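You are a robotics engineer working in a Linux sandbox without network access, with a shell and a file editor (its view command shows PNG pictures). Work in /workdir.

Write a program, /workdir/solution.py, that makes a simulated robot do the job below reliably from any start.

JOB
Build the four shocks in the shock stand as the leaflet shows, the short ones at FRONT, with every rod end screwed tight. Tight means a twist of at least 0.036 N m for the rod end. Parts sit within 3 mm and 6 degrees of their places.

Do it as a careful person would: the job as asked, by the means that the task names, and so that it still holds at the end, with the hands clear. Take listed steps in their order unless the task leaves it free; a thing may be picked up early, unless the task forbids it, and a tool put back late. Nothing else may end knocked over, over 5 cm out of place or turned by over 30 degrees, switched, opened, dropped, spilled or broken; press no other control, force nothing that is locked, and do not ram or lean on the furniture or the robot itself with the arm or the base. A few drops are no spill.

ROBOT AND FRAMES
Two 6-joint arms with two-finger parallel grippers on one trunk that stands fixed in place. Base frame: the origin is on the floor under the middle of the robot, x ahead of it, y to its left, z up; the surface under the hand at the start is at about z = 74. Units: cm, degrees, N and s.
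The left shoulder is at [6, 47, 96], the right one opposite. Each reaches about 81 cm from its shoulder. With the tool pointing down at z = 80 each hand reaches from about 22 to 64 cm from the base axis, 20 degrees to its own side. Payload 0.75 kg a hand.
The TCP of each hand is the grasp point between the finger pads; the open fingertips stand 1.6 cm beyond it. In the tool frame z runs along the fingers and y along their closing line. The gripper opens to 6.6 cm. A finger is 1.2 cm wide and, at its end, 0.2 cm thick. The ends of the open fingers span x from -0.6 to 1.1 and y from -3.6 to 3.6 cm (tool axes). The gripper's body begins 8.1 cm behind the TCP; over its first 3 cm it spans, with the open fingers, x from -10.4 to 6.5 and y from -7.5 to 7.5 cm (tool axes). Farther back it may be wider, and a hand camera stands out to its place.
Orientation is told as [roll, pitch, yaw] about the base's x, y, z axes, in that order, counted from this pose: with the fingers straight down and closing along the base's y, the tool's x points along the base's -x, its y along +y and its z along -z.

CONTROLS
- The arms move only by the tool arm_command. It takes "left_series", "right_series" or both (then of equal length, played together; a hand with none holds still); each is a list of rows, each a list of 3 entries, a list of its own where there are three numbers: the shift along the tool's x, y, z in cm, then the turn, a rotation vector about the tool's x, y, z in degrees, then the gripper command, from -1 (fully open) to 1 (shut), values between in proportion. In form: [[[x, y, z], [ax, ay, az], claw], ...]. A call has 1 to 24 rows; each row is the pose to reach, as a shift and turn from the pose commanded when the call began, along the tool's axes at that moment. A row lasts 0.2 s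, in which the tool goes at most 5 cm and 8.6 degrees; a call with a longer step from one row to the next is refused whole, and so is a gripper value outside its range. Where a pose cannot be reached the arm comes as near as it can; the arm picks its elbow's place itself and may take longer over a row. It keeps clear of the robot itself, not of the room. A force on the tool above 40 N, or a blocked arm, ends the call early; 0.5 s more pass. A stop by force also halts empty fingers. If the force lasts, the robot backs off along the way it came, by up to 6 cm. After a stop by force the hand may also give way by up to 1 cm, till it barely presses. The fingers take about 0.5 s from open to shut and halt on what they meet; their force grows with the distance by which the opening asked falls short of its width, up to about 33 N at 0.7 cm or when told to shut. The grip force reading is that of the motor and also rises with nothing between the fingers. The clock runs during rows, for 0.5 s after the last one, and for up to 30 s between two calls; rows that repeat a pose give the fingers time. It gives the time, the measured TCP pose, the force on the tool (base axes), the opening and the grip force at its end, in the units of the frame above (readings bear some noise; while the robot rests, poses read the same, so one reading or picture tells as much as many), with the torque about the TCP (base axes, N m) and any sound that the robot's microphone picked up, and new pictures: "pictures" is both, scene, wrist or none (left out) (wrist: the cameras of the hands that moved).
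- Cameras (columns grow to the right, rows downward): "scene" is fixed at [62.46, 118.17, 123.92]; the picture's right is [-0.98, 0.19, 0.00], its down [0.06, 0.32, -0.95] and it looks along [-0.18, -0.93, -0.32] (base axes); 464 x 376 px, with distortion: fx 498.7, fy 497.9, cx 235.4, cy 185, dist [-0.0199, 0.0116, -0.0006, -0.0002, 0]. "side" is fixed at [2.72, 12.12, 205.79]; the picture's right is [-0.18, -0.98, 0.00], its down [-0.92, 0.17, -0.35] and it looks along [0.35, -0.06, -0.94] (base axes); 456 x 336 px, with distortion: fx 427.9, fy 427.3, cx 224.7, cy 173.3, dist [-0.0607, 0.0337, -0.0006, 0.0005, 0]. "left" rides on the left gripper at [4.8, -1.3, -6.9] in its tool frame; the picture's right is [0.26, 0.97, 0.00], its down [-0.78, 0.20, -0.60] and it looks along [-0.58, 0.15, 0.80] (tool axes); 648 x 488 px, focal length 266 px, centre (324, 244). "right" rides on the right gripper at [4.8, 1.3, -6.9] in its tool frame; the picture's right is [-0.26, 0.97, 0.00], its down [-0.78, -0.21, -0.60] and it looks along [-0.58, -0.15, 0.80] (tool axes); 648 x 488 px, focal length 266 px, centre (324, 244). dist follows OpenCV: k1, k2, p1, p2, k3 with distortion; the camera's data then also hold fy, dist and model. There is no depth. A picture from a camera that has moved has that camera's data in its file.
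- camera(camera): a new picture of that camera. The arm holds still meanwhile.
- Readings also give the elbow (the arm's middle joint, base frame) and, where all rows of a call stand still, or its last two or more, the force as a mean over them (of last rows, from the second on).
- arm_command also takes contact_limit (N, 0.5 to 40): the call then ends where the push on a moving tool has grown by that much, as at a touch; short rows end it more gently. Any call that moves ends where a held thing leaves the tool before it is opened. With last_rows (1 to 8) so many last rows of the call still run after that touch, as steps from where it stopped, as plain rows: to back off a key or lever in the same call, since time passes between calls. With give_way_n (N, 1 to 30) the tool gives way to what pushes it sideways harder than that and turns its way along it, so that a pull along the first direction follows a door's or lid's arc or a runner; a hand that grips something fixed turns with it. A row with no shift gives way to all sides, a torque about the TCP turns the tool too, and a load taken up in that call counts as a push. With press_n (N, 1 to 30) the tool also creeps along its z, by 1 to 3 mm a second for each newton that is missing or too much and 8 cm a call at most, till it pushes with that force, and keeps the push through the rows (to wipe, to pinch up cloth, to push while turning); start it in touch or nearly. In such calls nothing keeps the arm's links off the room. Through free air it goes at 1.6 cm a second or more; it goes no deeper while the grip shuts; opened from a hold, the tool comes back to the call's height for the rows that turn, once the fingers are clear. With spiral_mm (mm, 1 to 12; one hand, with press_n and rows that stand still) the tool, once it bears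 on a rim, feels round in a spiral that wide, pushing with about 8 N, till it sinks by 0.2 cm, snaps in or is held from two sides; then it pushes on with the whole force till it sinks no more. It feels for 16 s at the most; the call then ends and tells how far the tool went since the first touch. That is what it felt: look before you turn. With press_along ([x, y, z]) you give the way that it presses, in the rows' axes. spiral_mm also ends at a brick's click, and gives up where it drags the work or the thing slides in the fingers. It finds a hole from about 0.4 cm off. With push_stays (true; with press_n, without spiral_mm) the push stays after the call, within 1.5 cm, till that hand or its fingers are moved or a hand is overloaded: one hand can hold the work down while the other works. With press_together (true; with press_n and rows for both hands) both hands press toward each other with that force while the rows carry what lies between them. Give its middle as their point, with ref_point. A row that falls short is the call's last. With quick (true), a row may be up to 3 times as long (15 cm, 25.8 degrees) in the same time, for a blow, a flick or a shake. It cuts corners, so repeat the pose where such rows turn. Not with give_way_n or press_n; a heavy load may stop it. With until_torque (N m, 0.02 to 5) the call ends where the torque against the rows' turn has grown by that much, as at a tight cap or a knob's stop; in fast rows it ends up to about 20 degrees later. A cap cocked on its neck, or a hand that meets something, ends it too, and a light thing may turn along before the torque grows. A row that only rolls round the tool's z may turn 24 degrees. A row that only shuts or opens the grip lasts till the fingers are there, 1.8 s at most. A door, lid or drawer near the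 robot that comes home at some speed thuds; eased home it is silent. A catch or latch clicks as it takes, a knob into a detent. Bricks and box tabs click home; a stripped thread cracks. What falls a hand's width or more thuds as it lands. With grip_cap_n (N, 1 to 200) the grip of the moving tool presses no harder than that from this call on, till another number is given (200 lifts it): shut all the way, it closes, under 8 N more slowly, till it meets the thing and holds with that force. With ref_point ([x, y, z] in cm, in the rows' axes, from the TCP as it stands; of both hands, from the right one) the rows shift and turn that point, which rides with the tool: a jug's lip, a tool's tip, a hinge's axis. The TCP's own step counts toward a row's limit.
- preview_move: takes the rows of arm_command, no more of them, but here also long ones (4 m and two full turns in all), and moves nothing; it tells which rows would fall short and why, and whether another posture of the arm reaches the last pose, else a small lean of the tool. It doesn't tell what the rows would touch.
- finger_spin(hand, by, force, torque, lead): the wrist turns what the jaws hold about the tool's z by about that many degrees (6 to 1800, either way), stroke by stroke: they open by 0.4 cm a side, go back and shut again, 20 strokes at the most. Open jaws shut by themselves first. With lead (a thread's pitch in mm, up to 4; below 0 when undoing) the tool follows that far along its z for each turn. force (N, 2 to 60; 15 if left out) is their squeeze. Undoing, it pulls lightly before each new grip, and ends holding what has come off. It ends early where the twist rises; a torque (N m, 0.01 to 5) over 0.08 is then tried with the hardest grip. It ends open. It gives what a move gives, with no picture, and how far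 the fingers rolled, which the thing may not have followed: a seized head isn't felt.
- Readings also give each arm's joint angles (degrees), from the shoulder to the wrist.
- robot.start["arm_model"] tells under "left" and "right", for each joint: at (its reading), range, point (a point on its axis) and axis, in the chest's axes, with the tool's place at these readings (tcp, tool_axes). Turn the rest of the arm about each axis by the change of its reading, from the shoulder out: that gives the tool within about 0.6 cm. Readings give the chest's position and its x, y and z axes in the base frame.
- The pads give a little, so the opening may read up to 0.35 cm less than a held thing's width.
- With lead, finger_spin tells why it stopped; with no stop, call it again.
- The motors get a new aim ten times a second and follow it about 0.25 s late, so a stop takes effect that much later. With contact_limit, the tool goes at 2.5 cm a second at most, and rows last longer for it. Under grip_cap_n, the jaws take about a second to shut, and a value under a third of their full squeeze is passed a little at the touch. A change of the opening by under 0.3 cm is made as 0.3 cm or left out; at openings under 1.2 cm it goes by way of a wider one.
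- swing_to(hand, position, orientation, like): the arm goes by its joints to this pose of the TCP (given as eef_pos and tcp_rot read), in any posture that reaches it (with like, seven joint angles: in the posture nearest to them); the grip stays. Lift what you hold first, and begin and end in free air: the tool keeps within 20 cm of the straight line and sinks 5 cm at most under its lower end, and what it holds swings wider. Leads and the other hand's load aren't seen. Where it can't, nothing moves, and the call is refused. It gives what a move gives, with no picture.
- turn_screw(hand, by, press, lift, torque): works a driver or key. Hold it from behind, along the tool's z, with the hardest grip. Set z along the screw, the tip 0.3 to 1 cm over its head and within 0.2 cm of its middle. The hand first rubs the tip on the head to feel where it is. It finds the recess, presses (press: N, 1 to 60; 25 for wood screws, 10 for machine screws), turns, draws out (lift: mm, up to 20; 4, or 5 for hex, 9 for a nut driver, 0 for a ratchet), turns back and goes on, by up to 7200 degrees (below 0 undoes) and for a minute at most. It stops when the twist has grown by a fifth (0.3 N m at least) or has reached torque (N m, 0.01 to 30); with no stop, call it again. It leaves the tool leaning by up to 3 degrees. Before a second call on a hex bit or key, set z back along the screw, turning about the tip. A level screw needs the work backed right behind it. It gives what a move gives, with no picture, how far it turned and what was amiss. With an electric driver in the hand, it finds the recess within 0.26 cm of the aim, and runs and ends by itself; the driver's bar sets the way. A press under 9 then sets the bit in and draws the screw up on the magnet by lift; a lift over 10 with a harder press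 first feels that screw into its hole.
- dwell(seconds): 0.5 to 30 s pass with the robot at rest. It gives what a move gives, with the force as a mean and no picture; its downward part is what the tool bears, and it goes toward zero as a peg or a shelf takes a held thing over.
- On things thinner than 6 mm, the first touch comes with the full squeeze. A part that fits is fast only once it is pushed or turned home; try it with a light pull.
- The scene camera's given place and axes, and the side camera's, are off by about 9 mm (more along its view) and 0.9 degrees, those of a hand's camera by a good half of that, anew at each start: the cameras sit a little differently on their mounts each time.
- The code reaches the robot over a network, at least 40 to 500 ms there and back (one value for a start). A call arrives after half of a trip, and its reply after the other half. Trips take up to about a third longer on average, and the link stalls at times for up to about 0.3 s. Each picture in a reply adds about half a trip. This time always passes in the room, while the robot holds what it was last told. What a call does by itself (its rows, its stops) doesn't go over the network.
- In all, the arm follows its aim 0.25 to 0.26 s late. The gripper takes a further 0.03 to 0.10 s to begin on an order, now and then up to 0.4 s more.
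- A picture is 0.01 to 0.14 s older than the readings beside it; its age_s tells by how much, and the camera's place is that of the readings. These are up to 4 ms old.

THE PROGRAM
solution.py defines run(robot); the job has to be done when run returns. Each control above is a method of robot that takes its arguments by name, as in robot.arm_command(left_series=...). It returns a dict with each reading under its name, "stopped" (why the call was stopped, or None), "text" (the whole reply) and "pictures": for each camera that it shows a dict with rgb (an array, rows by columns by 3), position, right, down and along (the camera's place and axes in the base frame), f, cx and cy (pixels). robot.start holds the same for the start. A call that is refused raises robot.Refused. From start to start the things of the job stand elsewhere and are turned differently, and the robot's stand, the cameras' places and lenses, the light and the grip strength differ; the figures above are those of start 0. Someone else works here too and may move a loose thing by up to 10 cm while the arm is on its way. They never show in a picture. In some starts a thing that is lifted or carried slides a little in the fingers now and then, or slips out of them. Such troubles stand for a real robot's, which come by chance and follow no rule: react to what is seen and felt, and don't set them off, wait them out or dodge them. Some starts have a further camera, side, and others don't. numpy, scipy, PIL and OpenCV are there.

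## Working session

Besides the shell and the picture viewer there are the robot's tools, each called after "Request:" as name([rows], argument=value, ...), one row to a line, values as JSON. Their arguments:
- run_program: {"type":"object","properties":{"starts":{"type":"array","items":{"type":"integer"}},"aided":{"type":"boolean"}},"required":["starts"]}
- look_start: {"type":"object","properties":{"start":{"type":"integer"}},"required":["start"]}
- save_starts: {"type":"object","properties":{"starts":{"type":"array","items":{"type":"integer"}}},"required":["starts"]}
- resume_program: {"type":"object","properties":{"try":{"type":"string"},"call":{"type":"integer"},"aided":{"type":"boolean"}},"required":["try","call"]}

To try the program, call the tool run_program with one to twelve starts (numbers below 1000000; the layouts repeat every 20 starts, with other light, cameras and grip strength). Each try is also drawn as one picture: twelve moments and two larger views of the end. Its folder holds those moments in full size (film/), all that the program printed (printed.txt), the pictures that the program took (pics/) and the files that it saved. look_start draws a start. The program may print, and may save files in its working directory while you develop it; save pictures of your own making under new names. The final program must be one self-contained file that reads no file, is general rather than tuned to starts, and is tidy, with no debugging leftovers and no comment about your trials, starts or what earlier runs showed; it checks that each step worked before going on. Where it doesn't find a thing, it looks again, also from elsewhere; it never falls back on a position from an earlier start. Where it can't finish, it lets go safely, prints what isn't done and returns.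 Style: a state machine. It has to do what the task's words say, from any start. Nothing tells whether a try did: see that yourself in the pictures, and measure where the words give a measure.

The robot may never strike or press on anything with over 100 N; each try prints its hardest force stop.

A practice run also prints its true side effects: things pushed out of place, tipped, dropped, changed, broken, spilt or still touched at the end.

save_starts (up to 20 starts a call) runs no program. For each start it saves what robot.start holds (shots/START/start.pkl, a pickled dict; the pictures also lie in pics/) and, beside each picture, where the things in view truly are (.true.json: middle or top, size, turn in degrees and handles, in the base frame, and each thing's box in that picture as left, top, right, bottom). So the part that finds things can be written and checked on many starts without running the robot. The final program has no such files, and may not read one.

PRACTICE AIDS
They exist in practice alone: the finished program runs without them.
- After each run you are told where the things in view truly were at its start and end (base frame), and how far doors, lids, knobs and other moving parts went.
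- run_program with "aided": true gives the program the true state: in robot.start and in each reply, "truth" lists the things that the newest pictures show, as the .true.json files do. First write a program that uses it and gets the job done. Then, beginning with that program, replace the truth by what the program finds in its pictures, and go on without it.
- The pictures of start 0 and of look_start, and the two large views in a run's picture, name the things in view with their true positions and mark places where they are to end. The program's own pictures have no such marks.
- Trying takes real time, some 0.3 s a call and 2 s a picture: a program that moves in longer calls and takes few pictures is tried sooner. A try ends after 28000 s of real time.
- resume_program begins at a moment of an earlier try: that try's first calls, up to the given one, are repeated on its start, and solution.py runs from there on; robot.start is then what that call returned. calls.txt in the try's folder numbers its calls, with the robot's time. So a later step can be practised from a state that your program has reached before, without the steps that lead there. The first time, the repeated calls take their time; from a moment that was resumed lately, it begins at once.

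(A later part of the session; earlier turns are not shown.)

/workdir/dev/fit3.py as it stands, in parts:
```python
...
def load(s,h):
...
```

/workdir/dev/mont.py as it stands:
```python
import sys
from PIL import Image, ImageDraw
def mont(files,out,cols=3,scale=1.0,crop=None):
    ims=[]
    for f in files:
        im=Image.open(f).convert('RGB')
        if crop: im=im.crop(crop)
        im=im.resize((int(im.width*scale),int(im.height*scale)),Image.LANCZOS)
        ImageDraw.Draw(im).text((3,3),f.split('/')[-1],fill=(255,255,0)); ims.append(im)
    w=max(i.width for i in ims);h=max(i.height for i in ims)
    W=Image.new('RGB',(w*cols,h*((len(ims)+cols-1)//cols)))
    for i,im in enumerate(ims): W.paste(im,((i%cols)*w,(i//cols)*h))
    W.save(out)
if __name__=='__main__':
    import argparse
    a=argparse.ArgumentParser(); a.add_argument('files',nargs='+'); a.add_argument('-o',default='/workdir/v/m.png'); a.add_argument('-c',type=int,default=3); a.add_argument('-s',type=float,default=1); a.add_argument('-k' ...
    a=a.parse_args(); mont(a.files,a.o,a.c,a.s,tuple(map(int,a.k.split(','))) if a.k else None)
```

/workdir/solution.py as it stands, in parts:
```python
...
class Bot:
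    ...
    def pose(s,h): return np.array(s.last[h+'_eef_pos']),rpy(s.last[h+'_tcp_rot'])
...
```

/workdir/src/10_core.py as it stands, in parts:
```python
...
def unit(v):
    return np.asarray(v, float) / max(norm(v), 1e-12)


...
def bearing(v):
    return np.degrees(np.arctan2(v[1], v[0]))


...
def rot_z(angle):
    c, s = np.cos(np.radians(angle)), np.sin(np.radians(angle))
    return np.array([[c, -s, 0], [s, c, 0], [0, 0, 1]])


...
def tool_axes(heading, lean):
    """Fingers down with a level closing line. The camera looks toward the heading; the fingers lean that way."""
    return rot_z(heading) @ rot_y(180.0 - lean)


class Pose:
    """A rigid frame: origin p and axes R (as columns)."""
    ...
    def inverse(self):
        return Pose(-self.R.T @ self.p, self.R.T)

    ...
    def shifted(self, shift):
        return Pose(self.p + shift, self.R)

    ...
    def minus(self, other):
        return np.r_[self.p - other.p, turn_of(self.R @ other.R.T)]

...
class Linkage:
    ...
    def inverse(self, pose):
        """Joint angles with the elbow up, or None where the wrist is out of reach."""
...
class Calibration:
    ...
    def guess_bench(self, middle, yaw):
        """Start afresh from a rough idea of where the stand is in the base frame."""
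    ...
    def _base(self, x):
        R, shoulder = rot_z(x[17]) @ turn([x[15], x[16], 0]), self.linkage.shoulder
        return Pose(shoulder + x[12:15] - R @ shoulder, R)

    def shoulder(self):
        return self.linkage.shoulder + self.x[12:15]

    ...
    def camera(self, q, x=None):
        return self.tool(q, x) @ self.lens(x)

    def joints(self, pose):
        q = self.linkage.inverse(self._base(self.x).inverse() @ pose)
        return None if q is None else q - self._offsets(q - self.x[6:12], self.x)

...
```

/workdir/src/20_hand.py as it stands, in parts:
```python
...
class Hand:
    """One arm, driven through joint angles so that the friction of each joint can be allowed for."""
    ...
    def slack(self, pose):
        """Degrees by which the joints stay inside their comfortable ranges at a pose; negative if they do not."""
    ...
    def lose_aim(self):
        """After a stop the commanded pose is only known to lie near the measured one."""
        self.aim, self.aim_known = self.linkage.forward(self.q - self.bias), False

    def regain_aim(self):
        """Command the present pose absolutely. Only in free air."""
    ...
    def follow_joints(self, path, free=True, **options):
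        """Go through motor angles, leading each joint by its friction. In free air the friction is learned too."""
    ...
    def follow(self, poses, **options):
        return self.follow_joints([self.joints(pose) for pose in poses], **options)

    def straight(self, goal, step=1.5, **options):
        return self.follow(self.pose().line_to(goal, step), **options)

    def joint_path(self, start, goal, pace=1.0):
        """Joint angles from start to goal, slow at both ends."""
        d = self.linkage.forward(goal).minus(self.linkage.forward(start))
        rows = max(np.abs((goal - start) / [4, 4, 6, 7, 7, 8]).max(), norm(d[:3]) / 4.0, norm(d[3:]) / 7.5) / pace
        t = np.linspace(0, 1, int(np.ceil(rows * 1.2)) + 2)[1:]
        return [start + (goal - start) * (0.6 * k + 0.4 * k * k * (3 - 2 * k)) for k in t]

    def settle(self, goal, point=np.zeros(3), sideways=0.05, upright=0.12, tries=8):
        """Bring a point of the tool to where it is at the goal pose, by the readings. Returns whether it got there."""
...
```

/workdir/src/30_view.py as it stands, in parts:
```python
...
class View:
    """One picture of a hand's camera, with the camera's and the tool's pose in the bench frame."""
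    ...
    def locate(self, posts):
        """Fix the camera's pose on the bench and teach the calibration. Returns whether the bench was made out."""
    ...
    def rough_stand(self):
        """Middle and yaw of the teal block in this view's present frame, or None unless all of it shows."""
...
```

View /workdir/start0/pics/000_scene.png

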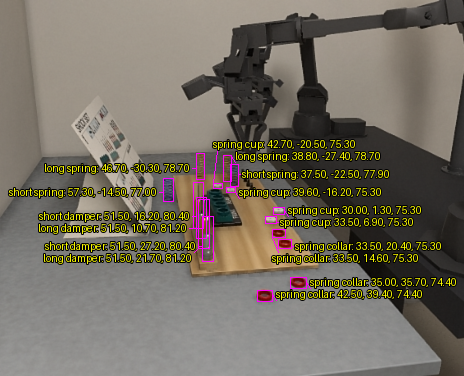

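View /workdir/start0/pics/000_right.png

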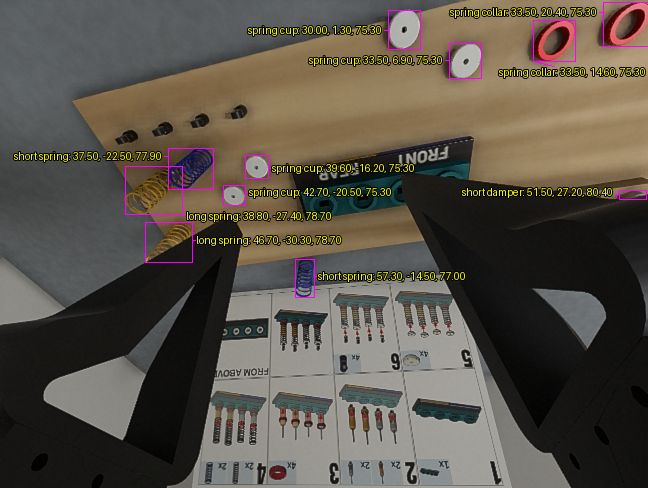

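View /workdir/start0/pics/000_left.png

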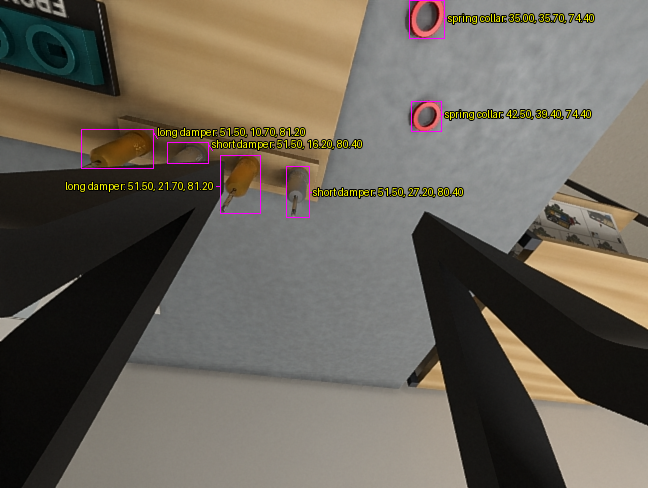

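```bash
cd /workdir; ls runs/004_start0 runs/004_start0/pics | head -90; cat dev/e3.py; cat shots/0/pics/*right.true.json | head -c 1500
```

```text
runs/004_start0:
calls.txt
film
film.png
pics
printed.txt
solution.py

runs/004_start0/pics:
000_left.json
000_left.png
000_right.json
000_right.png
000_scene.json
000_scene.png
000_side.json
000_side.png
002_right.json
002_right.png
004_right.json
004_right.png
006_right.json
006_right.png
007_right.json
007_right.png
011_right.json
011_right.png
014_right.json
014_right.png
015_right.json
015_right.png
017_right.json
017_right.png
018_right.json
018_right.png
019_right.json
019_right.png
021_right.json
021_right.png
025_right.json
025_right.png
026_right.json
026_right.png
027_right.json
027_right.png
031_right.json
031_right.png
032_right.json
032_right.png
034_right.json
034_right.png
035_right.json
035_right.png
036_right.json
036_right.png
038_right.json
038_right.png
039_right.json
039_right.png
041_right.json
041_right.png
042_right.json
042_right.png
044_right.json
044_right.png
045_right.json
045_right.png
047_right.json
047_right.png
048_right.json
048_right.png
049_right.json
049_right.png
051_right.json
051_right.png
052_right.json
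052_right.png
054_right.json
054_right.png
055_right.json
055_right.png
057_right.json
057_right.png
058_right.json
058_right.png
060_right.json
060_right.png
061_right.json
061_right.png
064_right.json
def run(robot):
    b=Bot(robot); b.rec('start',robot.start)
    rng=np.random.default_rng(1)
    d=sorted([t['centre'] for t in robot.start['truth'] if 'damper' in t['name']],key=lambda c:c[1])[0]
    C=np.array([d[0]-6,d[1]-12.9,0])
    def go(h,p,R,tag,**kw):
        q=KK[h].ik(p,R); q0=KK[h].ik(*b.cmd[h])
        n=int(max(1,np.ceil(np.abs((q-q0)/np.array([3,3,4,5,5,6])).max())))
        qs=[q0+(q-q0)*i/n for i in range(1,n+1)]+[q,q]
        while len(qs)>24: jmove(b,h,qs[:20]); qs=qs[20:]
        jmove(b,h,qs,tag=tag,**kw)
    park={'left':np.array([25,50,102.]),'right':np.array([25,-50,102.])}
    for h,o in (('right','left'),('left','right')):
        K=KK[h]
        go(o,park[o],lean(KK[o].az(park[o]),0),'park')
        n=0;tries=0
        while n<28 and tries<20000:
            tries+=1
            p=C+np.array([rng.uniform(-16,4),rng.uniform(-22,22),rng.uniform(92,103)])
            az=K.az(p)+rng.uniform(-25,25); R=lean(az,rng.uniform(0,35),rng.uniform(-70,70) if n%4 else rng.uniform(-160,160))
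            if not K.ok(p,R): continue
            cam=p+R@np.array([4.8,1.3*K.s,-6.9]); v=R.T@(C+[0,0,77]-cam)
            ax=np.array([-.58,-.15*K.s,.8]); dn=np.array([-.78,-.21*K.s,-.6]); 
            if v@ax<0 or not -0.8<(v@dn)/(v@ax)<-0.15 or abs(np.cross(dn,ax)@v/(v@ax))>.8: continue
            if (p+R@np.array([-10.4,0,-8.1]))[2]<93: continue
            go(h,p,R,'data',pictures='wrist'); n+=1
            if n%7==0:
                q=K.ik(p,R)
                for sg in (1,-1):
                    jmove(b,h,[q+sg*np.array([2,-1,-1,2,2,2])]*2+[q]*3,tag='data',pictures='wrist')
        if h=='right':
            for k,(dy,tilt,roll,z) in enumerate([(-7.2,10,40,83),(-4,15,40,82),(-7.2,20,0,82),(-2.4,20,60,84)]):
                p=C+np.array([1,dy,z]); R=lean(K.az(p),tilt,roll)
                if K.ok(p,R):
                    if k==0: go(h,p+[0,0,10],R,'')
                    go(h,p,R,'data',pictures='wrist')
            go(h,b.cmd[h][0]+[-3,-3,12],b.cmd[h][1],'')
        p=np.array([28,-K.s*25,102.]); go(h,p,lean(K.az(p),0),'')
    b.save()
{"time_s": 0.0, "things": [{"name": "short damper", "centre": [51.5, 16.2, 80.4], "size": [2.4, 2.4, 10.3], "yaw": -90.0, "tilt": 0, "foot_top_z": [75.2, 85.6]}, {"name": "spring collar", "centre": [35.0, 35.7, 74.4], "size": [2.9, 2.9, 0.8], "yaw": -95.0, "tilt": 0, "foot_top_z": [74.0, 74.8]}, {"name": "short spring", "centre": [57.3, -14.5, 77.0], "size": [2.6, 2.6, 6.0], "yaw": 55.0, "tilt": 0, "foot_top_z": [74.0, 80.0], "box": [295, 259, 314, 297]}, {"name": "spring cup", "centre": [33.5, 6.9, 75.3], "size": [2.7, 2.7, 0.9], "yaw": -90.0, "tilt": 0, "foot_top_z": [74.9, 75.8], "box": [449, 43, 481, 78]}, {"name": "short damper", "centre": [51.5, 27.2, 80.4], "size": [2.4, 2.4, 10.3], "yaw": -65.0, "tilt": 0, "foot_top_z":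 [75.2, 85.6], "box": [619, 190, 646, 199]}, {"name": "spring collar", "centre": [33.5, 20.4, 75.3], "size": [2.9, 2.9, 0.8], "yaw": -90.0, "tilt": 0, "foot_top_z": [74.9, 75.7], "box": [603, 2, 648, 46]}, {"name": "short spring", "centre": [37.5, -22.5, 77.9], "size": [2.6, 2.6, 6.0], "yaw": 45.0, "tilt": 0, "foot_top_z": [74.9, 80.9], "box": [168, 148, 213, 189]}, {"name": "spring cup", "centre": [30.0, 1.3, 75.3], "size": [2.7, 2.7, 0.9], "yaw": 36.0, "tilt": 0, "foot_top_z": [74.9, 75.8], "box": [388, 10, 420, 49]}, {"name": "long damper", "centre": [51.5, 10.7, 81.2], "size": [2.4, 2.4, 11.9], "yaw": -110.0, "tilt": 0, "foot_top_z": [75.2, 87.2]}, {"name": "spring collar", "centre": [33.5, 14.6, 75.3], "size": [2.9, 2.9, 0.8], "yaw": -90.0, "tilt":
```

```bash
cd /workdir; cat > build.py <<'EOF'
#!/usr/bin/env python3
"""build.py            -> final solution.py (src only)
   build.py dev/x.py.. -> src + dev/log.py + the given files"""
import sys, glob
files = sorted(glob.glob('/workdir/src/[0-9]*.py'))
extra = [a for a in sys.argv[1:] if a.endswith('.py')]
sets = [a for a in sys.argv[1:] if '=' in a]
text = ''.join(open(f).read() for f in files)
if len(sys.argv) > 1:
    text += '\n\n' + open('/workdir/dev/log.py').read() + '\n' + '\n'.join(sets) + '\n' + ''.join('\n' + open(f).read() for f in extra)
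compile(text, 'solution.py', 'exec')
open('/workdir/solution.py', 'w').write(text)
print(len(text.splitlines()), 'lines')
EOF
cat > dev/log.py <<'EOF'
# ---- development harness ----
import pickle, traceback, time, sys, os, io
np.set_printoptions(precision=2, suppress=True, linewidth=220)
RESUME = None
class Proxy:
    def __init__(s, robot):
        s._r = robot; s.start = robot.start; s.Refused = robot.Refused; s.n = 0
        s.f = open('log.pkl', 'wb'); s.txt = open('log.txt', 'w'); s.t = robot.start.get('t', 0); s._put('start', {}, robot.start)
    def _put(s, name, kw, rep):
        if isinstance(rep, dict):
            s.t = rep.get('t', s.t)
            rep = dict(rep); rep['pictures'] = {c: {k: v for k, v in p.items() if k != 'rgb'} for c, p in (rep.get('pictures') or {}).items()}
        pickle.dump((s.n, name, kw, rep), s.f); s.f.flush()
    def __getattr__(s, name):
        f = getattr(s._r, name)
        def call(**kw):
            s.n += 1
            try: rep = f(**kw)
            except s.Refused as e:
                s._put(name, kw, str(e)); say('REFUSED', name, e); raise
            s._put(name, kw, rep)
            if rep.get('stopped'): say('stopped:', rep['stopped'])
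            return rep
        return call
BOT = None
def say(*a):
    if BOT: print('[%d %.0f]' % (BOT.n, BOT.t), *a, file=BOT.txt, flush=True)
    else: print(*a)
class _P(pickle.Pickler):
    def persistent_id(s, o): return 'robot' if o is BOT else None
    def reducer_override(s, o):
        if isinstance(o, type) and globals().get(o.__name__) is o and o.__module__ == Proxy.__module__: return (eval, ('CLASS:' + o.__name__,))
        return NotImplemented
class _U(pickle.Unpickler):
    def persistent_load(s, i): return BOT
    def find_class(s, m, n):
        if n == 'eval': return lambda t: globals()[t[6:]]
        return super().find_class(m, n)
def checkpoint(obj, name):
    with open('ck_%04d_%s.pkl' % (BOT.n, name), 'wb') as f: _P(f).dump((BOT.n, obj))
    say('checkpoint', name)
def restore(path):
    n, obj = _U(open(path, 'rb')).load()
    if BOT: BOT.n = n
    return obj
def run(robot):
    global BOT
    BOT = Proxy(robot); t0 = time.time()
    try: experiment(BOT)
    except Exception:
        say(traceback.format_exc()); print(traceback.format_exc()[-600:])
    say('end; real %.0f s, cpu %.0f s' % (time.time() - t0, time.process_time()))
EOF
cat > dev/xlib.py <<'EOF'
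class X:
    """experiment helper"""
    def __init__(s, robot):
        s.robot = robot; s.h = {k: Hand(robot, k) for k in ('left', 'right')}
        s.posts = [(np.array([6.5, 12.5 + 5.5 * k]), 1.4, 75, 84) for k in range(4)]
        s.truth = robot.start.get('truth')
    def view(s, h, pic=None, tag=''):
        v = View(h, pic or s.robot.camera(camera=h.side)['pictures'][h.side]); e = v.camera
        ok = v.locate(s.posts); d = v.camera.minus(e)
        say('view', tag, h.side, ok, getattr(v, 'fit', None), d)
        v.ok = ok; c = v.camera
        pickle.dump(dict(n=BOT.n, side=h.side, tag=tag, p=c.p, R=c.R, ok=ok, opening=h.opening, gain=h.gain, q=v.q, x=h.calibration.x, lens=(h.calibration.lens().p, h.calibration.lens().R)), open('views.pkl', 'ab'))
        return v
    def go(s, h, goal):
        q = h.joints(goal); h.regain_aim(); h.follow_joints(h.joint_path(h.q, q)); say('go', h.side, 'miss', h.pose().minus(goal), h.q - q)
    def park(s, h):
        h.follow_joints(h.joint_path(h.q, np.array([10., -5, 100, 0, 85, 0])))
    def az(s, h, p): return bearing(np.asarray(p) - h.calibration.shoulder())
    def look_pose(s, h, target, R, dist, pixel=(324, 110)):
        lens = h.calibration.lens(); d = unit(lens.R @ np.array([(pixel[0] - 324) / 266, (pixel[1] - 244) / 266, 1]))
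        return Pose(np.asarray(target) - R @ (lens.p + d * dist), R)
    def survey(s):
        L, R = s.h['left'], s.h['right']
        pic = s.robot.start['pictures']['right']
        o = View(R, pic).rough_stand(); say('rough', o); R.calibration.guess_bench(*o); s.view(R, pic)
        s.park(L)
        for h in (R, L):
            if h is L:
                b = R.calibration._base(R.calibration.x).inverse(); L.calibration.guess_bench(b.p[:2], bearing(b.R[:, 0]))
            w = 1 if h is L else -1
            for y, lean, head, roll, dist in [(0, 10, 0, 0, 32), (8, 0, 0, 50, 30), (0, 35, -25, 0, 32), (4, 15, 0, -60, 29), (0, 30, 30, 20, 30), (6, 10, 0, 110, 28), (20, 5, 0, 0, 32)]:
                T = np.array([-2., y * w, 76]); a = s.az(h, T)
                for more in range(0, 50, 4):
                    Rm = tool_axes(a + head * w, lean + more) @ rot_z(roll * w); P = s.look_pose(h, T, Rm, dist)
                    if P.p[2] < 95: P = s.look_pose(h, T, Rm, dist + (95 - P.p[2]) * 1.3)
                    if h.slack(P) > 0: break
                else: say('skip'); continue
                s.go(h, P); s.view(h, tag='survey')
            say(h.side, 'x', h.calibration.x, '\n sd', np.sqrt(np.diag(h.calibration.cov)), '\n drag', h.drag, 'bias', h.bias)
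            s.park(h)
    def bench(s, c):
        d = min([t['centre'] for t in s.truth if 'damper' in t['name']], key=lambda c: c[1])
        return np.array(c) - [d[0] - 6.5, d[1] - 12.5, 0]
EOF
cat > dev/x1.py <<'EOF'
def experiment(robot):
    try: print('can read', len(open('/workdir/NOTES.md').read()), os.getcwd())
    except Exception as e: print('cannot read', e)
    x = X(robot); x.survey(); checkpoint(x, 'survey')
    rng = np.random.default_rng(0)
    for side in ('right', 'left'):
        h = x.h[side]
        for k in range(4):
            T = np.array([0, SOCKET_Y[k], 90.]); a = x.az(h, T)
            for lean in range(0, 50, 5):
                P = Pose(T, tool_axes(a, lean))
                if h.slack(P.shifted([0, 0, 4])) > 0: break
            else: continue
            x.go(h, P.shifted([0, 0, 4])); n = robot.n
            h.straight(P); say('lean', lean, 'down', h.pose().minus(P))
            for i in range(5):
                h.follow([P]); say('  again', h.pose().minus(P), h.q - h.joints(P))
            for d in ([.2, 0, 0], [0, .2, 0], [0, 0, -.5]):
                G = P.shifted(d); n = robot.n; ok = h.settle(G); say('  settle', ok, robot.n - n, h.pose().minus(G))
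            x.view(h)
            h.straight(P.shifted([0, 0, 4]))
        say('drag', h.drag, 'bias', h.bias)
        h.lose_aim(); p = h.pose(); h.regain_aim(); say('regain', h.aim_known, h.pose().minus(p))
        x.park(h)
EOF
python3 build.py dev/xlib.py dev/x1.py
```

```text
744 lines
```

Request:
run_program(starts=[0,3,10], aided=true)

```text
start 0: the program ran to its end; ended at 407 s after 240 calls; force stops 0; side effects: none; picture: runs/005_start0/film.png
truly, at the start (base frame, cm): short damper middle [51.5, 16.2, 80.4], turned -90.0 degrees; spring collar middle [35.0, 35.7, 74.4], turned -95.0 degrees; short spring middle [57.3, -14.5, 77.0], turned 55.0 degrees; spring cup middle [33.5, 6.9, 75.3], turned -90.0 degrees; short damper middle [51.5, 27.2, 80.4], turned -65.0 degrees; spring collar middle [33.5, 20.4, 75.3], turned -90.0 degrees; short spring middle [37.5, -22.5, 77.9], turned 45.0 degrees; spring cup middle [30.0, 1.3, 75.3], turned 36.0 degrees; long damper middle [51.5, 10.7, 81.2], turned -110.0 degrees; spring collar middle [33.5, 14.6, 75.3], turned -90.0 degrees; long spring middle [38.8, -27.4, 78.7], turned 71.0 degrees; spring cup middle [39.6, -16.2, 75.3], turned 1.0 degrees; long damper middle [51.5, 21.7, 81.2], turned -80.0 degrees; spring collar middle [42.5, 39.4, 74.4], turned -126.0 degrees; long spring middle [46.7, -30.3, 78.7], turned -114.0 degrees; spring cup middle [42.7, -20.5, 75.3], turned -87.0 degrees
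truly, at the end (base frame, cm): short damper middle [51.5, 16.2, 80.4], turned -90.0 degrees; spring collar middle [35.0, 35.7, 74.4], turned -95.0 degrees; short spring middle [57.3, -14.5, 77.0], turned 55.0 degrees; spring cup middle [33.5, 6.9, 75.3], turned -90.0 degrees; short damper middle [51.5, 27.2, 80.4], turned -65.0 degrees; spring collar middle [33.5, 20.4, 75.3], turned -90.0 degrees; short spring middle [37.5, -22.5, 77.9], turned 45.0 degrees; spring cup middle [30.0, 1.3, 75.3], turned 36.0 degrees; long damper middle [51.5, 10.7, 81.2], turned -110.0 degrees; spring collar middle [33.5, 14.6, 75.3], turned -90.0 degrees; long spring middle [38.8, -27.4, 78.7], turned 71.0 degrees; spring cup middle [39.6, -16.2, 75.3], turned 1.0 degrees; long damper middle [51.5, 21.7, 81.2], turned -80.0 degrees; spring collar middle [42.5, 39.4, 74.4], turned -126.0 degrees; long spring middle [46.7, -30.3, 78.7], turned -114.0 degrees; spring cup middle [42.7, -20.5, 75.3], turned -87.0 degrees
can read 1528 /workdir/runs/005_start0

start 3: the program ran to its end; ended at 226 s after 146 calls; force stops 0; side effects: none; picture: runs/005_start3/film.png
truly, at the start (base frame, cm): short damper middle [51.5, 1.2, 80.4], turned -90.0 degrees; spring collar middle [29.6, 12.1, 75.3], turned 47.0 degrees; short spring middle [58.9, -21.3, 75.2], turned -93.0 degrees; spring cup middle [32.8, -9.8, 75.3], turned -76.0 degrees; short damper middle [51.5, 12.2, 80.4], turned -65.0 degrees; spring collar middle [26.1, 21.2, 74.4], turned 105.0 degrees; short spring middle [43.5, -33.3, 77.9], turned -90.0 degrees; spring cup middle [39.2, -38.3, 75.3], turned -21.0 degrees; long damper middle [51.5, -4.3, 81.2], turned -110.0 degrees; spring collar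 middle [33.5, -0.4, 75.3], turned -90.0 degrees; long spring middle [60.1, -51.5, 75.2], turned 67.0 degrees; spring cup middle [29.3, -24.4, 75.3], turned 8.0 degrees; long damper middle [51.5, 6.7, 81.2], turned -80.0 degrees; spring collar middle [39.6, 24.3, 74.4], turned 128.0 degrees; long spring middle [49.2, -54.0, 75.3], turned 6.0 degrees; spring cup middle [29.5, -17.0, 75.3], turned -177.0 degrees
truly, at the end (base frame, cm): short damper middle [51.5, 1.2, 80.4], turned -90.0 degrees; spring collar middle [29.6, 12.1, 75.3], turned 47.0 degrees; short spring middle [58.9, -21.3, 75.2], turned -93.0 degrees; spring cup middle [32.8, -9.8, 75.3], turned -76.0 degrees; short damper middle [51.5, 12.2, 80.4], turned -65.0 degrees; spring collar middle [26.1, 21.2, 74.4], turned 105.0 degrees; short spring middle [43.5, -33.3, 77.9], turned -90.0 degrees; spring cup middle [39.2, -38.3, 75.3], turned -21.0 degrees; long damper middle [51.5, -4.3, 81.2], turned -110.0 degrees; spring collar middle [33.5, -0.4, 75.3], turned -90.0 degrees; long spring middle [60.1, -51.5, 75.2], turned 67.0 degrees; long damper middle [51.5, 6.7, 81.2], turned -80.0 degrees; spring collar middle [39.6, 24.3, 74.4], turned 128.0 degrees; long spring middle [49.2, -54.0, 75.3], turned 6.0 degrees; spring cup middle [29.5, -17.0, 75.3], turned -177.0 degrees; rod end middle [32.4, -32.4, 76.2], turned 87.0 degrees
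can read 1528 /workdir/runs/005_start3

start 10: the program ran to its end; ended at 365 s after 245 calls; force stops 0; side effects: none; picture: runs/005_start10/film.png
truly, at the start (base frame, cm): short damper middle [56.5, 16.2, 80.4], turned -90.0 degrees; spring collar middle [38.5, 26.2, 75.3], turned -90.0 degrees; short spring middle [62.1, -4.8, 77.0], turned -52.0 degrees; spring cup middle [45.9, -17.9, 75.3], turned 70.0 degrees; short damper middle [56.5, 27.2, 80.4], turned -65.0 degrees; spring collar middle [45.1, 37.6, 74.4], turned -86.0 degrees; short spring middle [46.6, -23.3, 77.9], turned 6.0 degrees; spring cup middle [37.6, 3.9, 75.3], turned -59.0 degrees; long damper middle [56.5, 10.7, 81.2], turned -110.0 degrees; spring collar middle [38.5, 14.6, 75.3], turned -90.0 degrees; long spring middle [48.9, -37.7, 75.2], turned 4.0 degrees; spring cup middle [38.5, -4.7, 75.3], turned -90.0 degrees; long damper middle [56.5, 21.7, 81.2], turned -80.0 degrees; spring collar middle [29.9, 30.0, 74.4], turned -25.0 degrees; long spring middle [55.1, -41.2, 77.8], turned 160.0 degrees; spring cup middle [38.5, -10.5, 75.3], turned -90.0 degrees
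truly, at the end (base frame, cm): short damper middle [56.5, 16.2, 80.4], turned -90.0 degrees; spring collar middle [38.5, 26.2, 75.3], turned -90.0 degrees; short spring middle [62.1, -4.8, 77.0], turned -52.0 degrees; spring cup middle [45.9, -17.9, 75.3], turned 70.0 degrees; short damper middle [56.5, 27.2, 80.4], turned -65.0 degrees; spring collar middle [45.1, 37.6, 74.4], turned -86.0 degrees; short spring middle [46.6, -23.3, 77.9], turned 6.0 degrees; spring cup middle [37.6, 3.9, 75.3], turned -59.0 degrees; long damper middle [56.5, 10.7, 81.2], turned -110.0 degrees; spring collar middle [38.5, 14.6, 75.3], turned -90.0 degrees; long spring middle [48.9, -37.7, 75.2], turned 4.0 degrees; spring cup middle [38.5, -4.7, 75.3], turned -90.0 degrees; long damper middle [56.5, 21.7, 81.2], turned -80.0 degrees; spring collar middle [29.9, 30.0, 74.4], turned -25.0 degrees; long spring middle [55.1, -41.2, 77.8], turned 160.0 degrees; spring cup middle [38.5, -10.5, 75.3], turned -90.0 degrees
can read 1528 /workdir/runs/005_start10
```

```bash
cd /workdir; cat runs/005_start3/log.txt; grep -v view runs/005_start10/log.txt | head -70
```

```text
[0 0] rough (array([ 44.14, -13.68]), 4.452867031097412)
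[0 0] view  right True (207, 0.7961538461538461) [ 0.35  2.03 -1.49 -2.5   0.06 -1.54]
[2 8] go right miss [ 0.1  -0.11  0.04 -0.06 -0.02 -0.08] [-0.17  0.03 -0.11 -0.05  0.1  -0.08]
[3 8] view survey right True (346, 0.781038374717833) [0.41 1.25 0.14 0.47 0.37 0.04]
[4 11] go right miss [-0.08 -0.02 -0.17 -0.02  0.59 -0.07] [-0.1   0.25 -0.02  0.26  0.31 -0.07]
[5 11] view survey right True (377, 0.835920177383592) [ 0.06 -0.3   0.17 -0.36 -0.55 -0.01]
[6 14] go right miss [-0.05  0.25  0.42  0.76 -0.67  0.27] [ 0.1  -0.57  0.07  0.95  0.01 -0.71]
[7 14] view survey right True (308, 0.8169761273209549) [-0.02 -0.14  0.18 -0.09  0.31 -0.51]
[8 20] go right miss [-0.05 -0.05 -0.08  0.17  0.27 -0.19] [-0.16 -0.02  0.16  0.33 -0.02 -0.08]
[9 20] view survey right True (334, 0.8608247422680413) [0.11 0.02 0.04 0.11 0.13 0.  ]
[10 24] go right miss [ 0.08 -0.06  0.3   0.28 -0.44 -0.1 ] [-0.03 -0.43  0.02 -0.35  0.04  0.23]
[11 24] view survey right True (269, 0.7349726775956285) [ 0.02  0.02  0.02 -0.02  0.01 -0.05]
[13 31] go right miss [-0.06  0.03 -0.12  0.01  0.2   0.04] [ 0.02  0.1   0.08  0.13 -0.02 -0.06]
[14 31] view survey right True (402, 0.7775628626692457) [-0.04  0.03  0.01 -0.04 -0.08 -0.02]
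[15 37] go right miss [-0.09  0.03  0.02  0.55  0.06 -0.14] [-0.23 -0.21  0.2   0.57 -0.08 -0.19]
[16 37] view survey right True (281, 0.7433862433862434) [ 0.01  0.01  0.    0.01 -0.04  0.01]
[16 37] right x [ -0.77   0.1    1.21   0.4    0.6    0.14   0.95   0.45   0.29  -1.11   0.89   6.12 -44.5   16.78   0.13  -0.1   -0.53  -0.64  -0.1    0.04] 
 sd [0.03 0.04 0.09 0.04 0.05 0.49 1.34 0.17 0.16 0.04 0.11 0.5  0.07 0.07 0.13 0.09 0.11 1.34 0.14 0.33] 
 drag [0.27 0.58 0.31 0.22 0.2  0.37] bias [-0.09  0.18  0.06  0.2   0.05 -0.11]
[18 43] go left miss [-0.25 -0.07 -0.21  0.61  0.01 -0.13] [ 0.35  0.31 -0.31 -0.38  0.54  0.25]
[19 43] view survey left True (322, 0.8407310704960835) [-1.82  0.5   0.87  0.86 -2.26 -3.77]
[20 46] go left miss [-0.18 -0.   -0.07  0.3   0.39 -0.06] [ 0.09  0.22 -0.34  0.16  0.58  0.05]
[21 46] view survey left True (337, 0.7539149888143176) [-0.41  0.12 -0.15 -0.28  0.32 -0.3 ]
[22 49] go left miss [ 0.07 -0.09 -0.34 -0.02  0.37  0.24] [-0.04  0.49 -0.19  0.25 -0.12  0.12]
[23 49] view survey left True (332, 0.7460674157303371) [-0.02  0.35 -0.08 -0.01 -0.4   0.5 ]
[24 54] go left miss [-0.02  0.12 -0.12  0.31  0.27 -0.09] [-0.09  0.06  0.02  0.14  0.33 -0.19]
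[25 54] view survey left True (322, 0.8870523415977961) [-0.06 -0.08 -0.03  0.14  0.03  0.04]
[26 58] go left miss [-0.13  0.09 -0.05  0.62  0.08  0.19] [ 0.16  0.3  -0.59 -0.13  0.97  0.  ]
[27 58] view survey left True (272, 0.7371273712737128) [ 0.01 -0.01 -0.01 -0.02  0.01 -0.01]
[28 63] go left miss [ 0.03 -0.05 -0.46  0.28  0.09  0.19] [ 0.05  0.49 -0.07 -0.19 -0.13  0.28]
[29 63] view survey left True (422, 0.8258317025440313) [-0.   -0.01  0.02  0.02  0.01  0.05]
[30 69] go left miss [-0.14 -0.02  0.06  0.05  0.34 -0.05] [ 0.04  0.08 -0.27  0.23  0.44  0.01]
[31 69] view survey left True (132, 0.7764705882352941) [ 0.   -0.    0.   -0.01 -0.01  0.  ]
[31 69] left x [ -0.42  -0.1   -0.63  -0.02  -0.17   0.14  -0.08  -0.27   0.06  -0.47  -0.11  -4.48 -45.1   16.78   0.03   0.09   0.04  -0.31   0.2   -0.02] 
 sd [0.03 0.04 0.1  0.04 0.05 0.49 1.34 0.47 0.32 0.09 0.14 0.51 0.14 0.11 0.2  0.23 0.18 1.35 0.26 0.4 ] 
 drag [0.18 0.75 0.08 0.13 0.   0.35] bias [ 0.01  0.52 -0.2   0.02  0.28  0.  ]
[32 73] checkpoint survey
[33 77] go right miss [-0.01  0.1  -0.05 -0.34  0.15  0.11] [ 0.13  0.51 -0.83 -0.14  0.66  0.03]
[34 78] lean 0 down [ 0.02  0.08  0.15  0.03 -0.26  0.22]
[35 80]   again [-0.06  0.03 -0.02 -0.24  0.11 -0.29] [ 0.11  0.16 -0.26 -0.1   0.34  0.42]
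[36 81]   again [ 0.04  0.16  0.04  0.11 -0.18  0.26] [ 0.11  0.16 -0.37 -0.05  0.01 -0.14]
[37 82]   again [ 0.06  0.1   0.03 -0.05 -0.2  -0.19] [ 0.1   0.18 -0.37 -0.18  0.09  0.32]
[38 83]   again [ 0.02  0.05 -0.07  0.01  0.02 -0.09] [ 0.02  0.17 -0.16  0.02  0.    0.11]
[39 85]   again [-0.    0.01 -0.12 -0.1   0.06 -0.09] [ 0.02  0.16 -0.06 -0.03  0.    0.11]
[46 93]   settle True 7 [ 0.    0.03  0.   -0.87  0.17 -0.2 ]
[47 95]   settle True 1 [ 0.02 -0.02 -0.01 -0.94  0.23 -0.18]
[55 104]   settle False 8 [-0.03 -0.14 -0.15 -0.64  0.02  0.13]
[56 104] view  right True (279, 0.7971428571428572) [ 0.04 -0.   -0.02 -0.02  0.01 -0.  ]
[58 108] go right miss [-0.03  0.06 -0.03  0.17  0.06 -0.03] [-0.   -0.    0.06  0.17 -0.12  0.  ]
[59 110] lean 0 down [ 0.04 -0.06 -0.07 -0.29  0.1   0.04]
[60 111]   again [ 0.    0.02 -0.14  0.07  0.03  0.02] [-0.01  0.1   0.09  0.08 -0.21 -0.05]
[61 113]   again [ 0.08  0.07  0.04  0.2  -0.27 -0.01] [ 0.01 -0.04 -0.01 -0.02 -0.29  0.02]
[62 114]   again [-0.   -0.05  0.02 -0.16 -0.03  0.06] [ 0.02 -0.03  0.   -0.15  0.1  -0.01]
[63 115]   again [ 0.02  0.09  0.02  0.29 -0.07  0.01] [-0.   -0.03  0.01  0.19 -0.22 -0.07]
[64 116]   again [-0.02 -0.05  0.03 -0.11  0.06 -0.02] [-0.01 -0.02 -0.02 -0.05  0.16  0.02]
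[66 119]   settle True 2 [-0.02  0.01 -0.02 -0.2   0.17  0.08]
[67 120]   settle True 1 [ 0.03 -0.02 -0.   -0.18  0.17  0.11]
[69 123]   settle True 2 [ 0.03 -0.    0.04 -0.29  0.34  0.17]
[70 123] view  right True (335, 0.8014354066985646) [ 0.01  0.02 -0.01  0.01 -0.01  0.  ]
[72 126] go right miss [ 0.07 -0.06  0.18  0.16 -0.03  0.08] [-0.16 -0.12 -0.15  0.12  0.16 -0.27]
[73 128] lean 0 down [-0.03 -0.15  0.03 -0.14 -0.03  0.02]
[74 129]   again [-0.07  0.    0.03  0.05 -0.05  0.  ] [ 0.05 -0.18  0.23  0.01 -0.12  0.04]
[75 130]   again [ 0.01  0.05 -0.03  0.03 -0.09  0.01] [ 0.06  0.02  0.01 -0.03 -0.13  0.05]
[76 132]   again [-0.08  0.04 -0.03  0.22  0.29  0.1 ] [-0.05  0.01  0.03  0.37  0.06 -0.27]
[77 133]   again [ 0.07  0.01 -0.03  0.15 -0.18  0.1 ] [-0.05 -0.01  0.07  0.02 -0.29 -0.16]
[78 134]   again [ 0.04 -0.01 -0.02  0.1  -0.11  0.1 ] [-0.05 -0.03  0.09  0.02 -0.21 -0.16]
[79 135]   settle True 1 [ 0.    0.05 -0.08  0.03 -0.11  0.1 ]
[86 144]   settle True 7 [-0.02  0.02 -0.04  0.46  0.14  0.22]
[89 148]   settle True 3 [-0.04 -0.03  0.09  0.68  0.65  0.03]
[90 148] view  right True (299, 0.7766233766233767) [ 0.01  0.02 -0.01  0.03 -0.01  0.  ]
[92 151] go right miss [ 0.08 -0.04  0.11  0.23 -0.33 -0.16] [-0.11 -0.23  0.14  0.03 -0.31  0.04]
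[93 153] lean 0 down [-0.12  0.11  0.03  0.14  0.12  0.02]
[94 154]   again [-0.04  0.02  0.05 -0.02 -0.03  0.14] [ 0.07 -0.07  0.03 -0.04  0.03 -0.06]
[95 155]   again [-0.09  0.1   0.01  0.23  0.17  0.01] [ 0.04 -0.03  0.02  0.31  0.04 -0.09]
[96 157]   again [ 0.03  0.08  0.01  0.18 -0.1  -0.26] [ 0.02  0.   -0.03  0.12 -0.15  0.24]
[97 158]   again [-0.06  0.07  0.02  0.13  0.08  0.24] [ 0.05 -0.04  0.02  0.17  0.02 -0.26]
[98 159]   again [-0.01  0.    0.03 -0.03 -0.11 -0.06] [ 0.04 -0.08  0.07 -0.09 -0.07  0.14]
[104 166]   settle True 6 [-0.02  0.   -0.04  0.42  0.68 -0.45]
[107 170]   settle True 3 [-0.05  0.01 -0.08  0.43  0.74 -0.29]
[112 177]   settle True 5 [ 0.01  0.03 -0.02  0.26 -0.19  0.07]
[113 177] view  right True (223, 0.828996282527881) [-0.02  0.    0.    0.01  0.02  0.01]
[114 179] drag [0.39 0.75 0.4  0.24 0.07 0.2 ] bias [-0.05  0.43 -0.15  0.27  0.17 -0.15]
[115 180] regain True [-0.05 -0.1  -0.15 -0.22  0.07  0.01]
[117 187] go left miss [-0.19 -0.12  0.31  0.18  0.28 -0.06] [ 0.18  0.12 -0.96  0.03  1.15  0.16]
[118 189] lean 40 down [-0.09 -0.2   0.16 -0.07 -0.01 -0.19]
[119 190]   again [-0.12 -0.12 -0.16 -0.06  0.02 -0.15] [ 0.12  0.16  0.03  0.1  -0.23 -0.07]
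[120 191]   again [-0.16  0.04 -0.27  0.43  0.33  0.  ] [ 0.1   0.15  0.02 -0.08  0.38  0.16]
[121 192]   again [-0.13  0.01 -0.19  0.33  0.28 -0.03] [ 0.08  0.15 -0.09  0.    0.38  0.07]
[122 194]   again [-0.02  0.01 -0.05  0.22  0.16 -0.09] [-0.01  0.14 -0.3   0.1   0.43 -0.15]
[123 195]   again [ 0.04 -0.05  0.03 -0.03  0.05  0.15] [ 0.02  0.16 -0.36 -0.1   0.21  0.24]
[127 200]   settle True 4 [-0.03 -0.04  0.12  0.09  0.32 -0.06]
[135 210]   settle True 8 [-0.01  0.05 -0.01  0.07  0.29 -0.09]
[142 219]   settle True 7 [-0.01  0.01 -0.05 -0.12  0.04  0.17]
[143 219] view  left True (207, 0.8054474708171206) [ 0.02  0.01 -0.    0.   -0.04  0.04]
[144 221] drag [0.29 0.97 0.43 0.34 0.07 0.4 ] bias [-0.05  0.76 -0.33  0.17  0.63 -0.1 ]
[145 222] regain True [ 0.    0.07 -0.43  0.18 -0.05 -0.03]
[146 226] end; real 305 s, cpu 3 s
[0 0] rough (array([49.01, -0.52]), -2.8239974975585938)
[2 6] go right miss [-0.16 -0.08 -0.1  -0.1   0.71 -0.1 ] [-0.09  0.04  0.05  0.48  0.43  0.07]
[4 9] go right miss [-0.06  0.02 -0.1   0.14  0.37  0.01] [-0.08  0.07  0.06  0.37  0.03 -0.08]
[6 13] go right miss [-0.06  0.01  0.23  0.67 -0.18  0.16] [-0.18 -0.35  0.3   1.03 -0.09 -0.99]
[8 19] go right miss [-0.1  -0.16 -0.06  0.05  0.45  0.02] [-0.2  -0.17  0.34  0.43  0.11 -0.29]
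[10 22] go right miss [-0.04  0.07  0.17  0.06 -0.16  0.15] [ 0.11 -0.11 -0.1  -0.09  0.08 -0.05]
[13 29] go right miss [ 0.   -0.11 -0.18 -0.12  0.3   0.21] [-0.15  0.11  0.12  0.19  0.07 -0.4 ]
[15 35] go right miss [-0.12 -0.01  0.11  0.5   0.28 -0.08] [-0.19 -0.25  0.18  0.59  0.05 -0.16]
[16 35] right x [ -0.18  -0.46   0.38  -0.08   0.32  -0.    -0.43  -0.02   0.33  -1.65   1.08  -1.33 -49.4    1.79   0.45  -0.14   0.14   1.12  -0.03   0.17] 
 sd [0.04 0.06 0.11 0.07 0.07 0.49 1.34 0.34 0.27 0.05 0.15 0.51 0.12 0.1  0.17 0.15 0.18 1.35 0.15 0.36] 
 drag [0.21 0.7  0.31 0.1  0.23 0.32] bias [-0.12  0.2   0.14  0.36  0.1  -0.21]
[18 42] go left miss [ 0.05 -0.25 -0.39  0.45  0.01  0.02] [ 0.24  1.1  -1.31 -0.35  0.56  0.22]
[20 46] go left miss [ 0.17 -0.04 -0.43  0.38  0.06 -0.07] [-0.    0.7  -0.42 -0.23  0.03 -0.08]
[22 49] go left miss [ 0.05  0.05 -0.    0.25 -0.44 -0.21] [ 0.03 -0.06  0.04 -0.37 -0.19 -0.16]
[24 54] go left miss [-0.05  0.2  -0.37  0.72  0.46  0.05] [-0.04  0.31  0.05 -0.16  0.47  0.03]
[26 58] go left miss [ 0.07  0.   -0.34  0.48 -0.26 -0.2 ] [ 0.06  0.4   0.07 -0.52 -0.14  0.07]
[29 65] go left miss [-0.06 -0.02 -0.23  0.55  0.35 -0.03] [ 0.11  0.52 -0.55 -0.15  0.66  0.09]
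[31 70] go left miss [ 0.09 -0.08 -0.02 -0.16 -0.17 -0.16] [ 0.    0.09 -0.08  0.06 -0.24 -0.17]
[32 70] left x [  0.07   0.11  -0.47   0.33  -0.26  -0.11   0.29   0.08  -0.38  -2.05   2.62   3.45 -49.38   1.42   0.06   0.27   0.18  -0.03  -0.03  -0.19] 
 sd [0.03 0.05 0.11 0.04 0.06 0.49 1.34 0.38 0.26 0.06 0.14 0.51 0.13 0.11 0.19 0.18 0.18 1.35 0.14 0.36] 
 drag [0.27 0.67 0.19 0.08 0.11 0.38] bias [ 0.04  0.56 -0.17 -0.18  0.15  0.  ]
[33 74] checkpoint survey
[34 78] go right miss [-0.27  0.13 -0.12 -0.25  0.26  0.05] [ 0.27  0.12 -0.12 -0.12  0.37  0.27]
[35 80] lean 35 down [-0.24  0.26 -0.07 -0.12  0.24  0.31]
[36 82]   again [-0.08  0.11 -0.37 -0.33 -0.19  0.  ] [ 0.24  0.38 -0.07 -0.59 -0.17  0.4 ]
[37 83]   again [-0.26  0.13 -0.49 -0.22  0.37  0.01] [ 0.24  0.36  0.12 -0.01 -0.06  0.27]
[38 84]   again [-0.01  0.19 -0.09  0.14 -0.07  0.05] [ 0.11  0.36 -0.46 -0.01 -0.05  0.07]
[39 85]   again [-0.08  0.08 -0.22 -0.08  0.29  0.12] [ 0.04  0.33 -0.3   0.26  0.22 -0.14]
[40 87]   again [-0.04 -0.   -0.22 -0.35  0.13  0.06] [ 0.05  0.29 -0.27 -0.13  0.32  0.01]
[42 89]   settle True 2 [-0.02 -0.   -0.01 -0.59  0.23  0.22]
[46 94]   settle True 4 [ 0.02 -0.01 -0.1  -0.25 -0.03 -0.21]
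[53 103]   settle True 7 [ 0.02 -0.03 -0.09 -0.82  0.95  0.1 ]
[56 107] go right miss [ 0.26 -0.17  0.14  0.13 -0.32 -0.16] [-0.25 -0.17  0.14 -0.11 -0.28 -0.09]
[57 109] lean 25 down [-0.11  0.08  0.19  0.19 -0.04  0.02]
[58 110]   again [ 0.04 -0.05 -0.11 -0.12  0.03 -0.09] [-0.03  0.1  -0.   -0.09  0.01  0.07]
[59 112]   again [ 0.13  0.05  0.05  0.15 -0.31  0.01] [-0.02  0.05 -0.12 -0.12 -0.26 -0.02]
[60 113]   again [ 0.06 -0.02  0.01 -0.05 -0.12  0.  ] [-0.02  0.03 -0.08 -0.11 -0.   -0.01]
[61 114]   again [ 0.06 -0.01  0.03 -0.03 -0.13  0.01] [-0.02  0.03 -0.09 -0.11  0.   -0.01]
[62 116]   again [ 0.08  0.01  0.05  0.05 -0.2   0.01] [-0.01  0.01 -0.07 -0.11 -0.12 -0.01]
[70 126]   settle False 8 [ 0.06  0.05  0.17  0.39 -0.18 -0.09]
[73 130]   settle True 3 [-0.04 -0.    0.    0.19  0.04  0.11]
[77 135]   settle True 4 [ 0.   -0.04  0.02  0.31  0.33 -0.04]
[80 139] go right miss [ 0.21 -0.09  0.23  0.39 -0.33 -0.17] [-0.22 -0.28  0.16  0.07 -0.39 -0.05]
[81 141] lean 15 down [-0.01  0.05  0.06  0.09 -0.08 -0.1 ]
[82 142]   again [ 0.07  0.03  0.19  0.16 -0.12  0.  ] [-0.04 -0.04 -0.27  0.04  0.11 -0.05]
[83 143]   again [-0.01 -0.06  0.16 -0.08  0.07 -0.  ] [-0.03 -0.09 -0.15 -0.    0.35 -0.03]
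[84 145]   again [ 0.02 -0.04 -0.07  0.08  0.01 -0.01] [-0.07 -0.05  0.24  0.08 -0.24 -0.07]
[85 146]   again [-0.05 -0.05  0.06 -0.05  0.17 -0.04] [-0.03 -0.08  0.01  0.08  0.23  0.  ]
[86 147]   again [-0.02 -0.11  0.04 -0.24  0.08 -0.05] [-0.02 -0.08  0.03 -0.13  0.27  0.05]
[87 149]   settle True 1 [-0.01  0.    0.09 -0.15  0.2  -0.02]
[95 159]   settle False 8 [ 0.07 -0.04 -0.    0.86 -0.27  0.07]
[101 167]   settle True 6 [ 0.03  0.04 -0.08 -0.63  0.19  0.18]
[104 171] go right miss [ 0.04 -0.07 -0.12  0.07  0.22 -0.2 ] [-0.14  0.08  0.06  0.19 -0.03  0.06]
[105 173] lean 5 down [ 0.1  -0.01  0.01  0.15 -0.19 -0.12]
[106 174]   again [-0.09 -0.04 -0.   -0.12  0.13 -0.02] [ 0.03 -0.1   0.19 -0.01  0.1   0.05]
[107 176]   again [-0.01  0.04 -0.05 -0.06  0.07 -0.02] [ 0.04  0.17 -0.22 -0.01  0.15  0.06]
[108 177]   again [-0.02  0.04 -0.05  0.16 -0.05  0.02] [ 0.01 -0.09  0.27  0.09 -0.32 -0.02]
[109 178]   again [ 0.    0.03  0.02  0.14 -0.1   0.02] [ 0.01 -0.11  0.18  0.04 -0.23 -0.02]
[110 179]   again [-0.05 -0.03 -0.01  0.01  0.05  0.11] [-0.01 -0.13  0.26  0.05 -0.09 -0.12]
[118 190]   settle False 8 [ 0.01  0.03  0.22  0.27 -0.11  0.12]
[123 196]   settle True 5 [ 0.03  0.02  0.06  0.12 -0.33  0.26]
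[131 206]   settle False 8 [ 0.05  0.01  0.4   0.19 -0.53  0.1 ]
[133 208] drag [0.33 0.94 0.32 0.08 0.06 0.14] bias [-0.06  0.46 -0.09  0.44  0.25 -0.13]
[134 209] regain True [-0.04 -0.14 -0.5  -0.46  0.26 -0.02]
[136 218] go left miss [-0.05  0.04 -0.11  0.3   0.12 -0.24] [ 0.04  0.14 -0.09 -0.1   0.24 -0.22]
[137 220] lean 10 down [ 0.01 -0.02 -0.67  0.54  0.41  0.15]
[138 221]   again [-0.01  0.01 -0.64  0.61  0.42  0.15] [ 0.07  0.92 -0.58 -0.19  0.38  0.23]
[139 222]   again [ 0.06 -0.03 -0.76  0.48  0.27  0.15] [ 0.04  0.98 -0.44 -0.19 -0.01  0.21]
[140 224]   again [-0.06  0.06 -0.7   0.65  0.52  0.15] [ 0.05  0.81 -0.28 -0.15  0.29  0.21]
[141 225]   again [-0.12  0.08 -0.28  0.58  0.55 -0.18] [ 0.02  0.5  -0.5  -0.01  0.8  -0.16]
```

```bash
cd /workdir; grep end\; runs/005_*/log.txt; sed -n '1,4p;30,36p' runs/005_start3/calls.txt | cut -c1-200; ls runs/005_start3; python3 dev/mont.py runs/005_start3/pics/0{03,05,07,09,11,14,16,19,31}_*.png -s 0.6 -c 3
```

```text
runs/005_start0/log.txt:[240 406] end; real 521 s, cpu 4 s
runs/005_start10/log.txt:[245 365] end; real 477 s, cpu 4 s
runs/005_start3/log.txt:[146 226] end; real 305 s, cpu 3 s
1 4.6 s arm_command
2 7.5 s arm_command
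3 7.7 s camera
4 10.8 s arm_command
30 68.6 s arm_command
31 68.7 s camera
32 72.7 s arm_command
33 76.8 s arm_command
34 78.4 s arm_command
35 79.6 s arm_command
36 81.0 s arm_command
calls.txt
ck_0032_survey.pkl
film
film.png
log.pkl
log.txt
pics
printed.txt
solution.py
views.pklTraceback (most recent call last):
  File "/workdir/dev/mont.py", line 17, in <module>
    a=a.parse_args(); mont(a.files,a.o,a.c,a.s,tuple(map(int,a.k.split(','))) if a.k else None)
                      ~~~~^^^^^^^^^^^^^^^^^^^^^^^^^^^^^^^^^^^^^^^^^^^^^^^^^^^^^^^^^^^^^^^^^^^^^
  File "/workdir/dev/mont.py", line 6, in mont
    im=Image.open(f).convert('RGB')
       ~~~~~~~~~~^^^
    fp = builtins.open(filename, "rb")
FileNotFoundError: [Errno 2] No such file or directory: 'runs/005_start3/pics/003_*.png'
```

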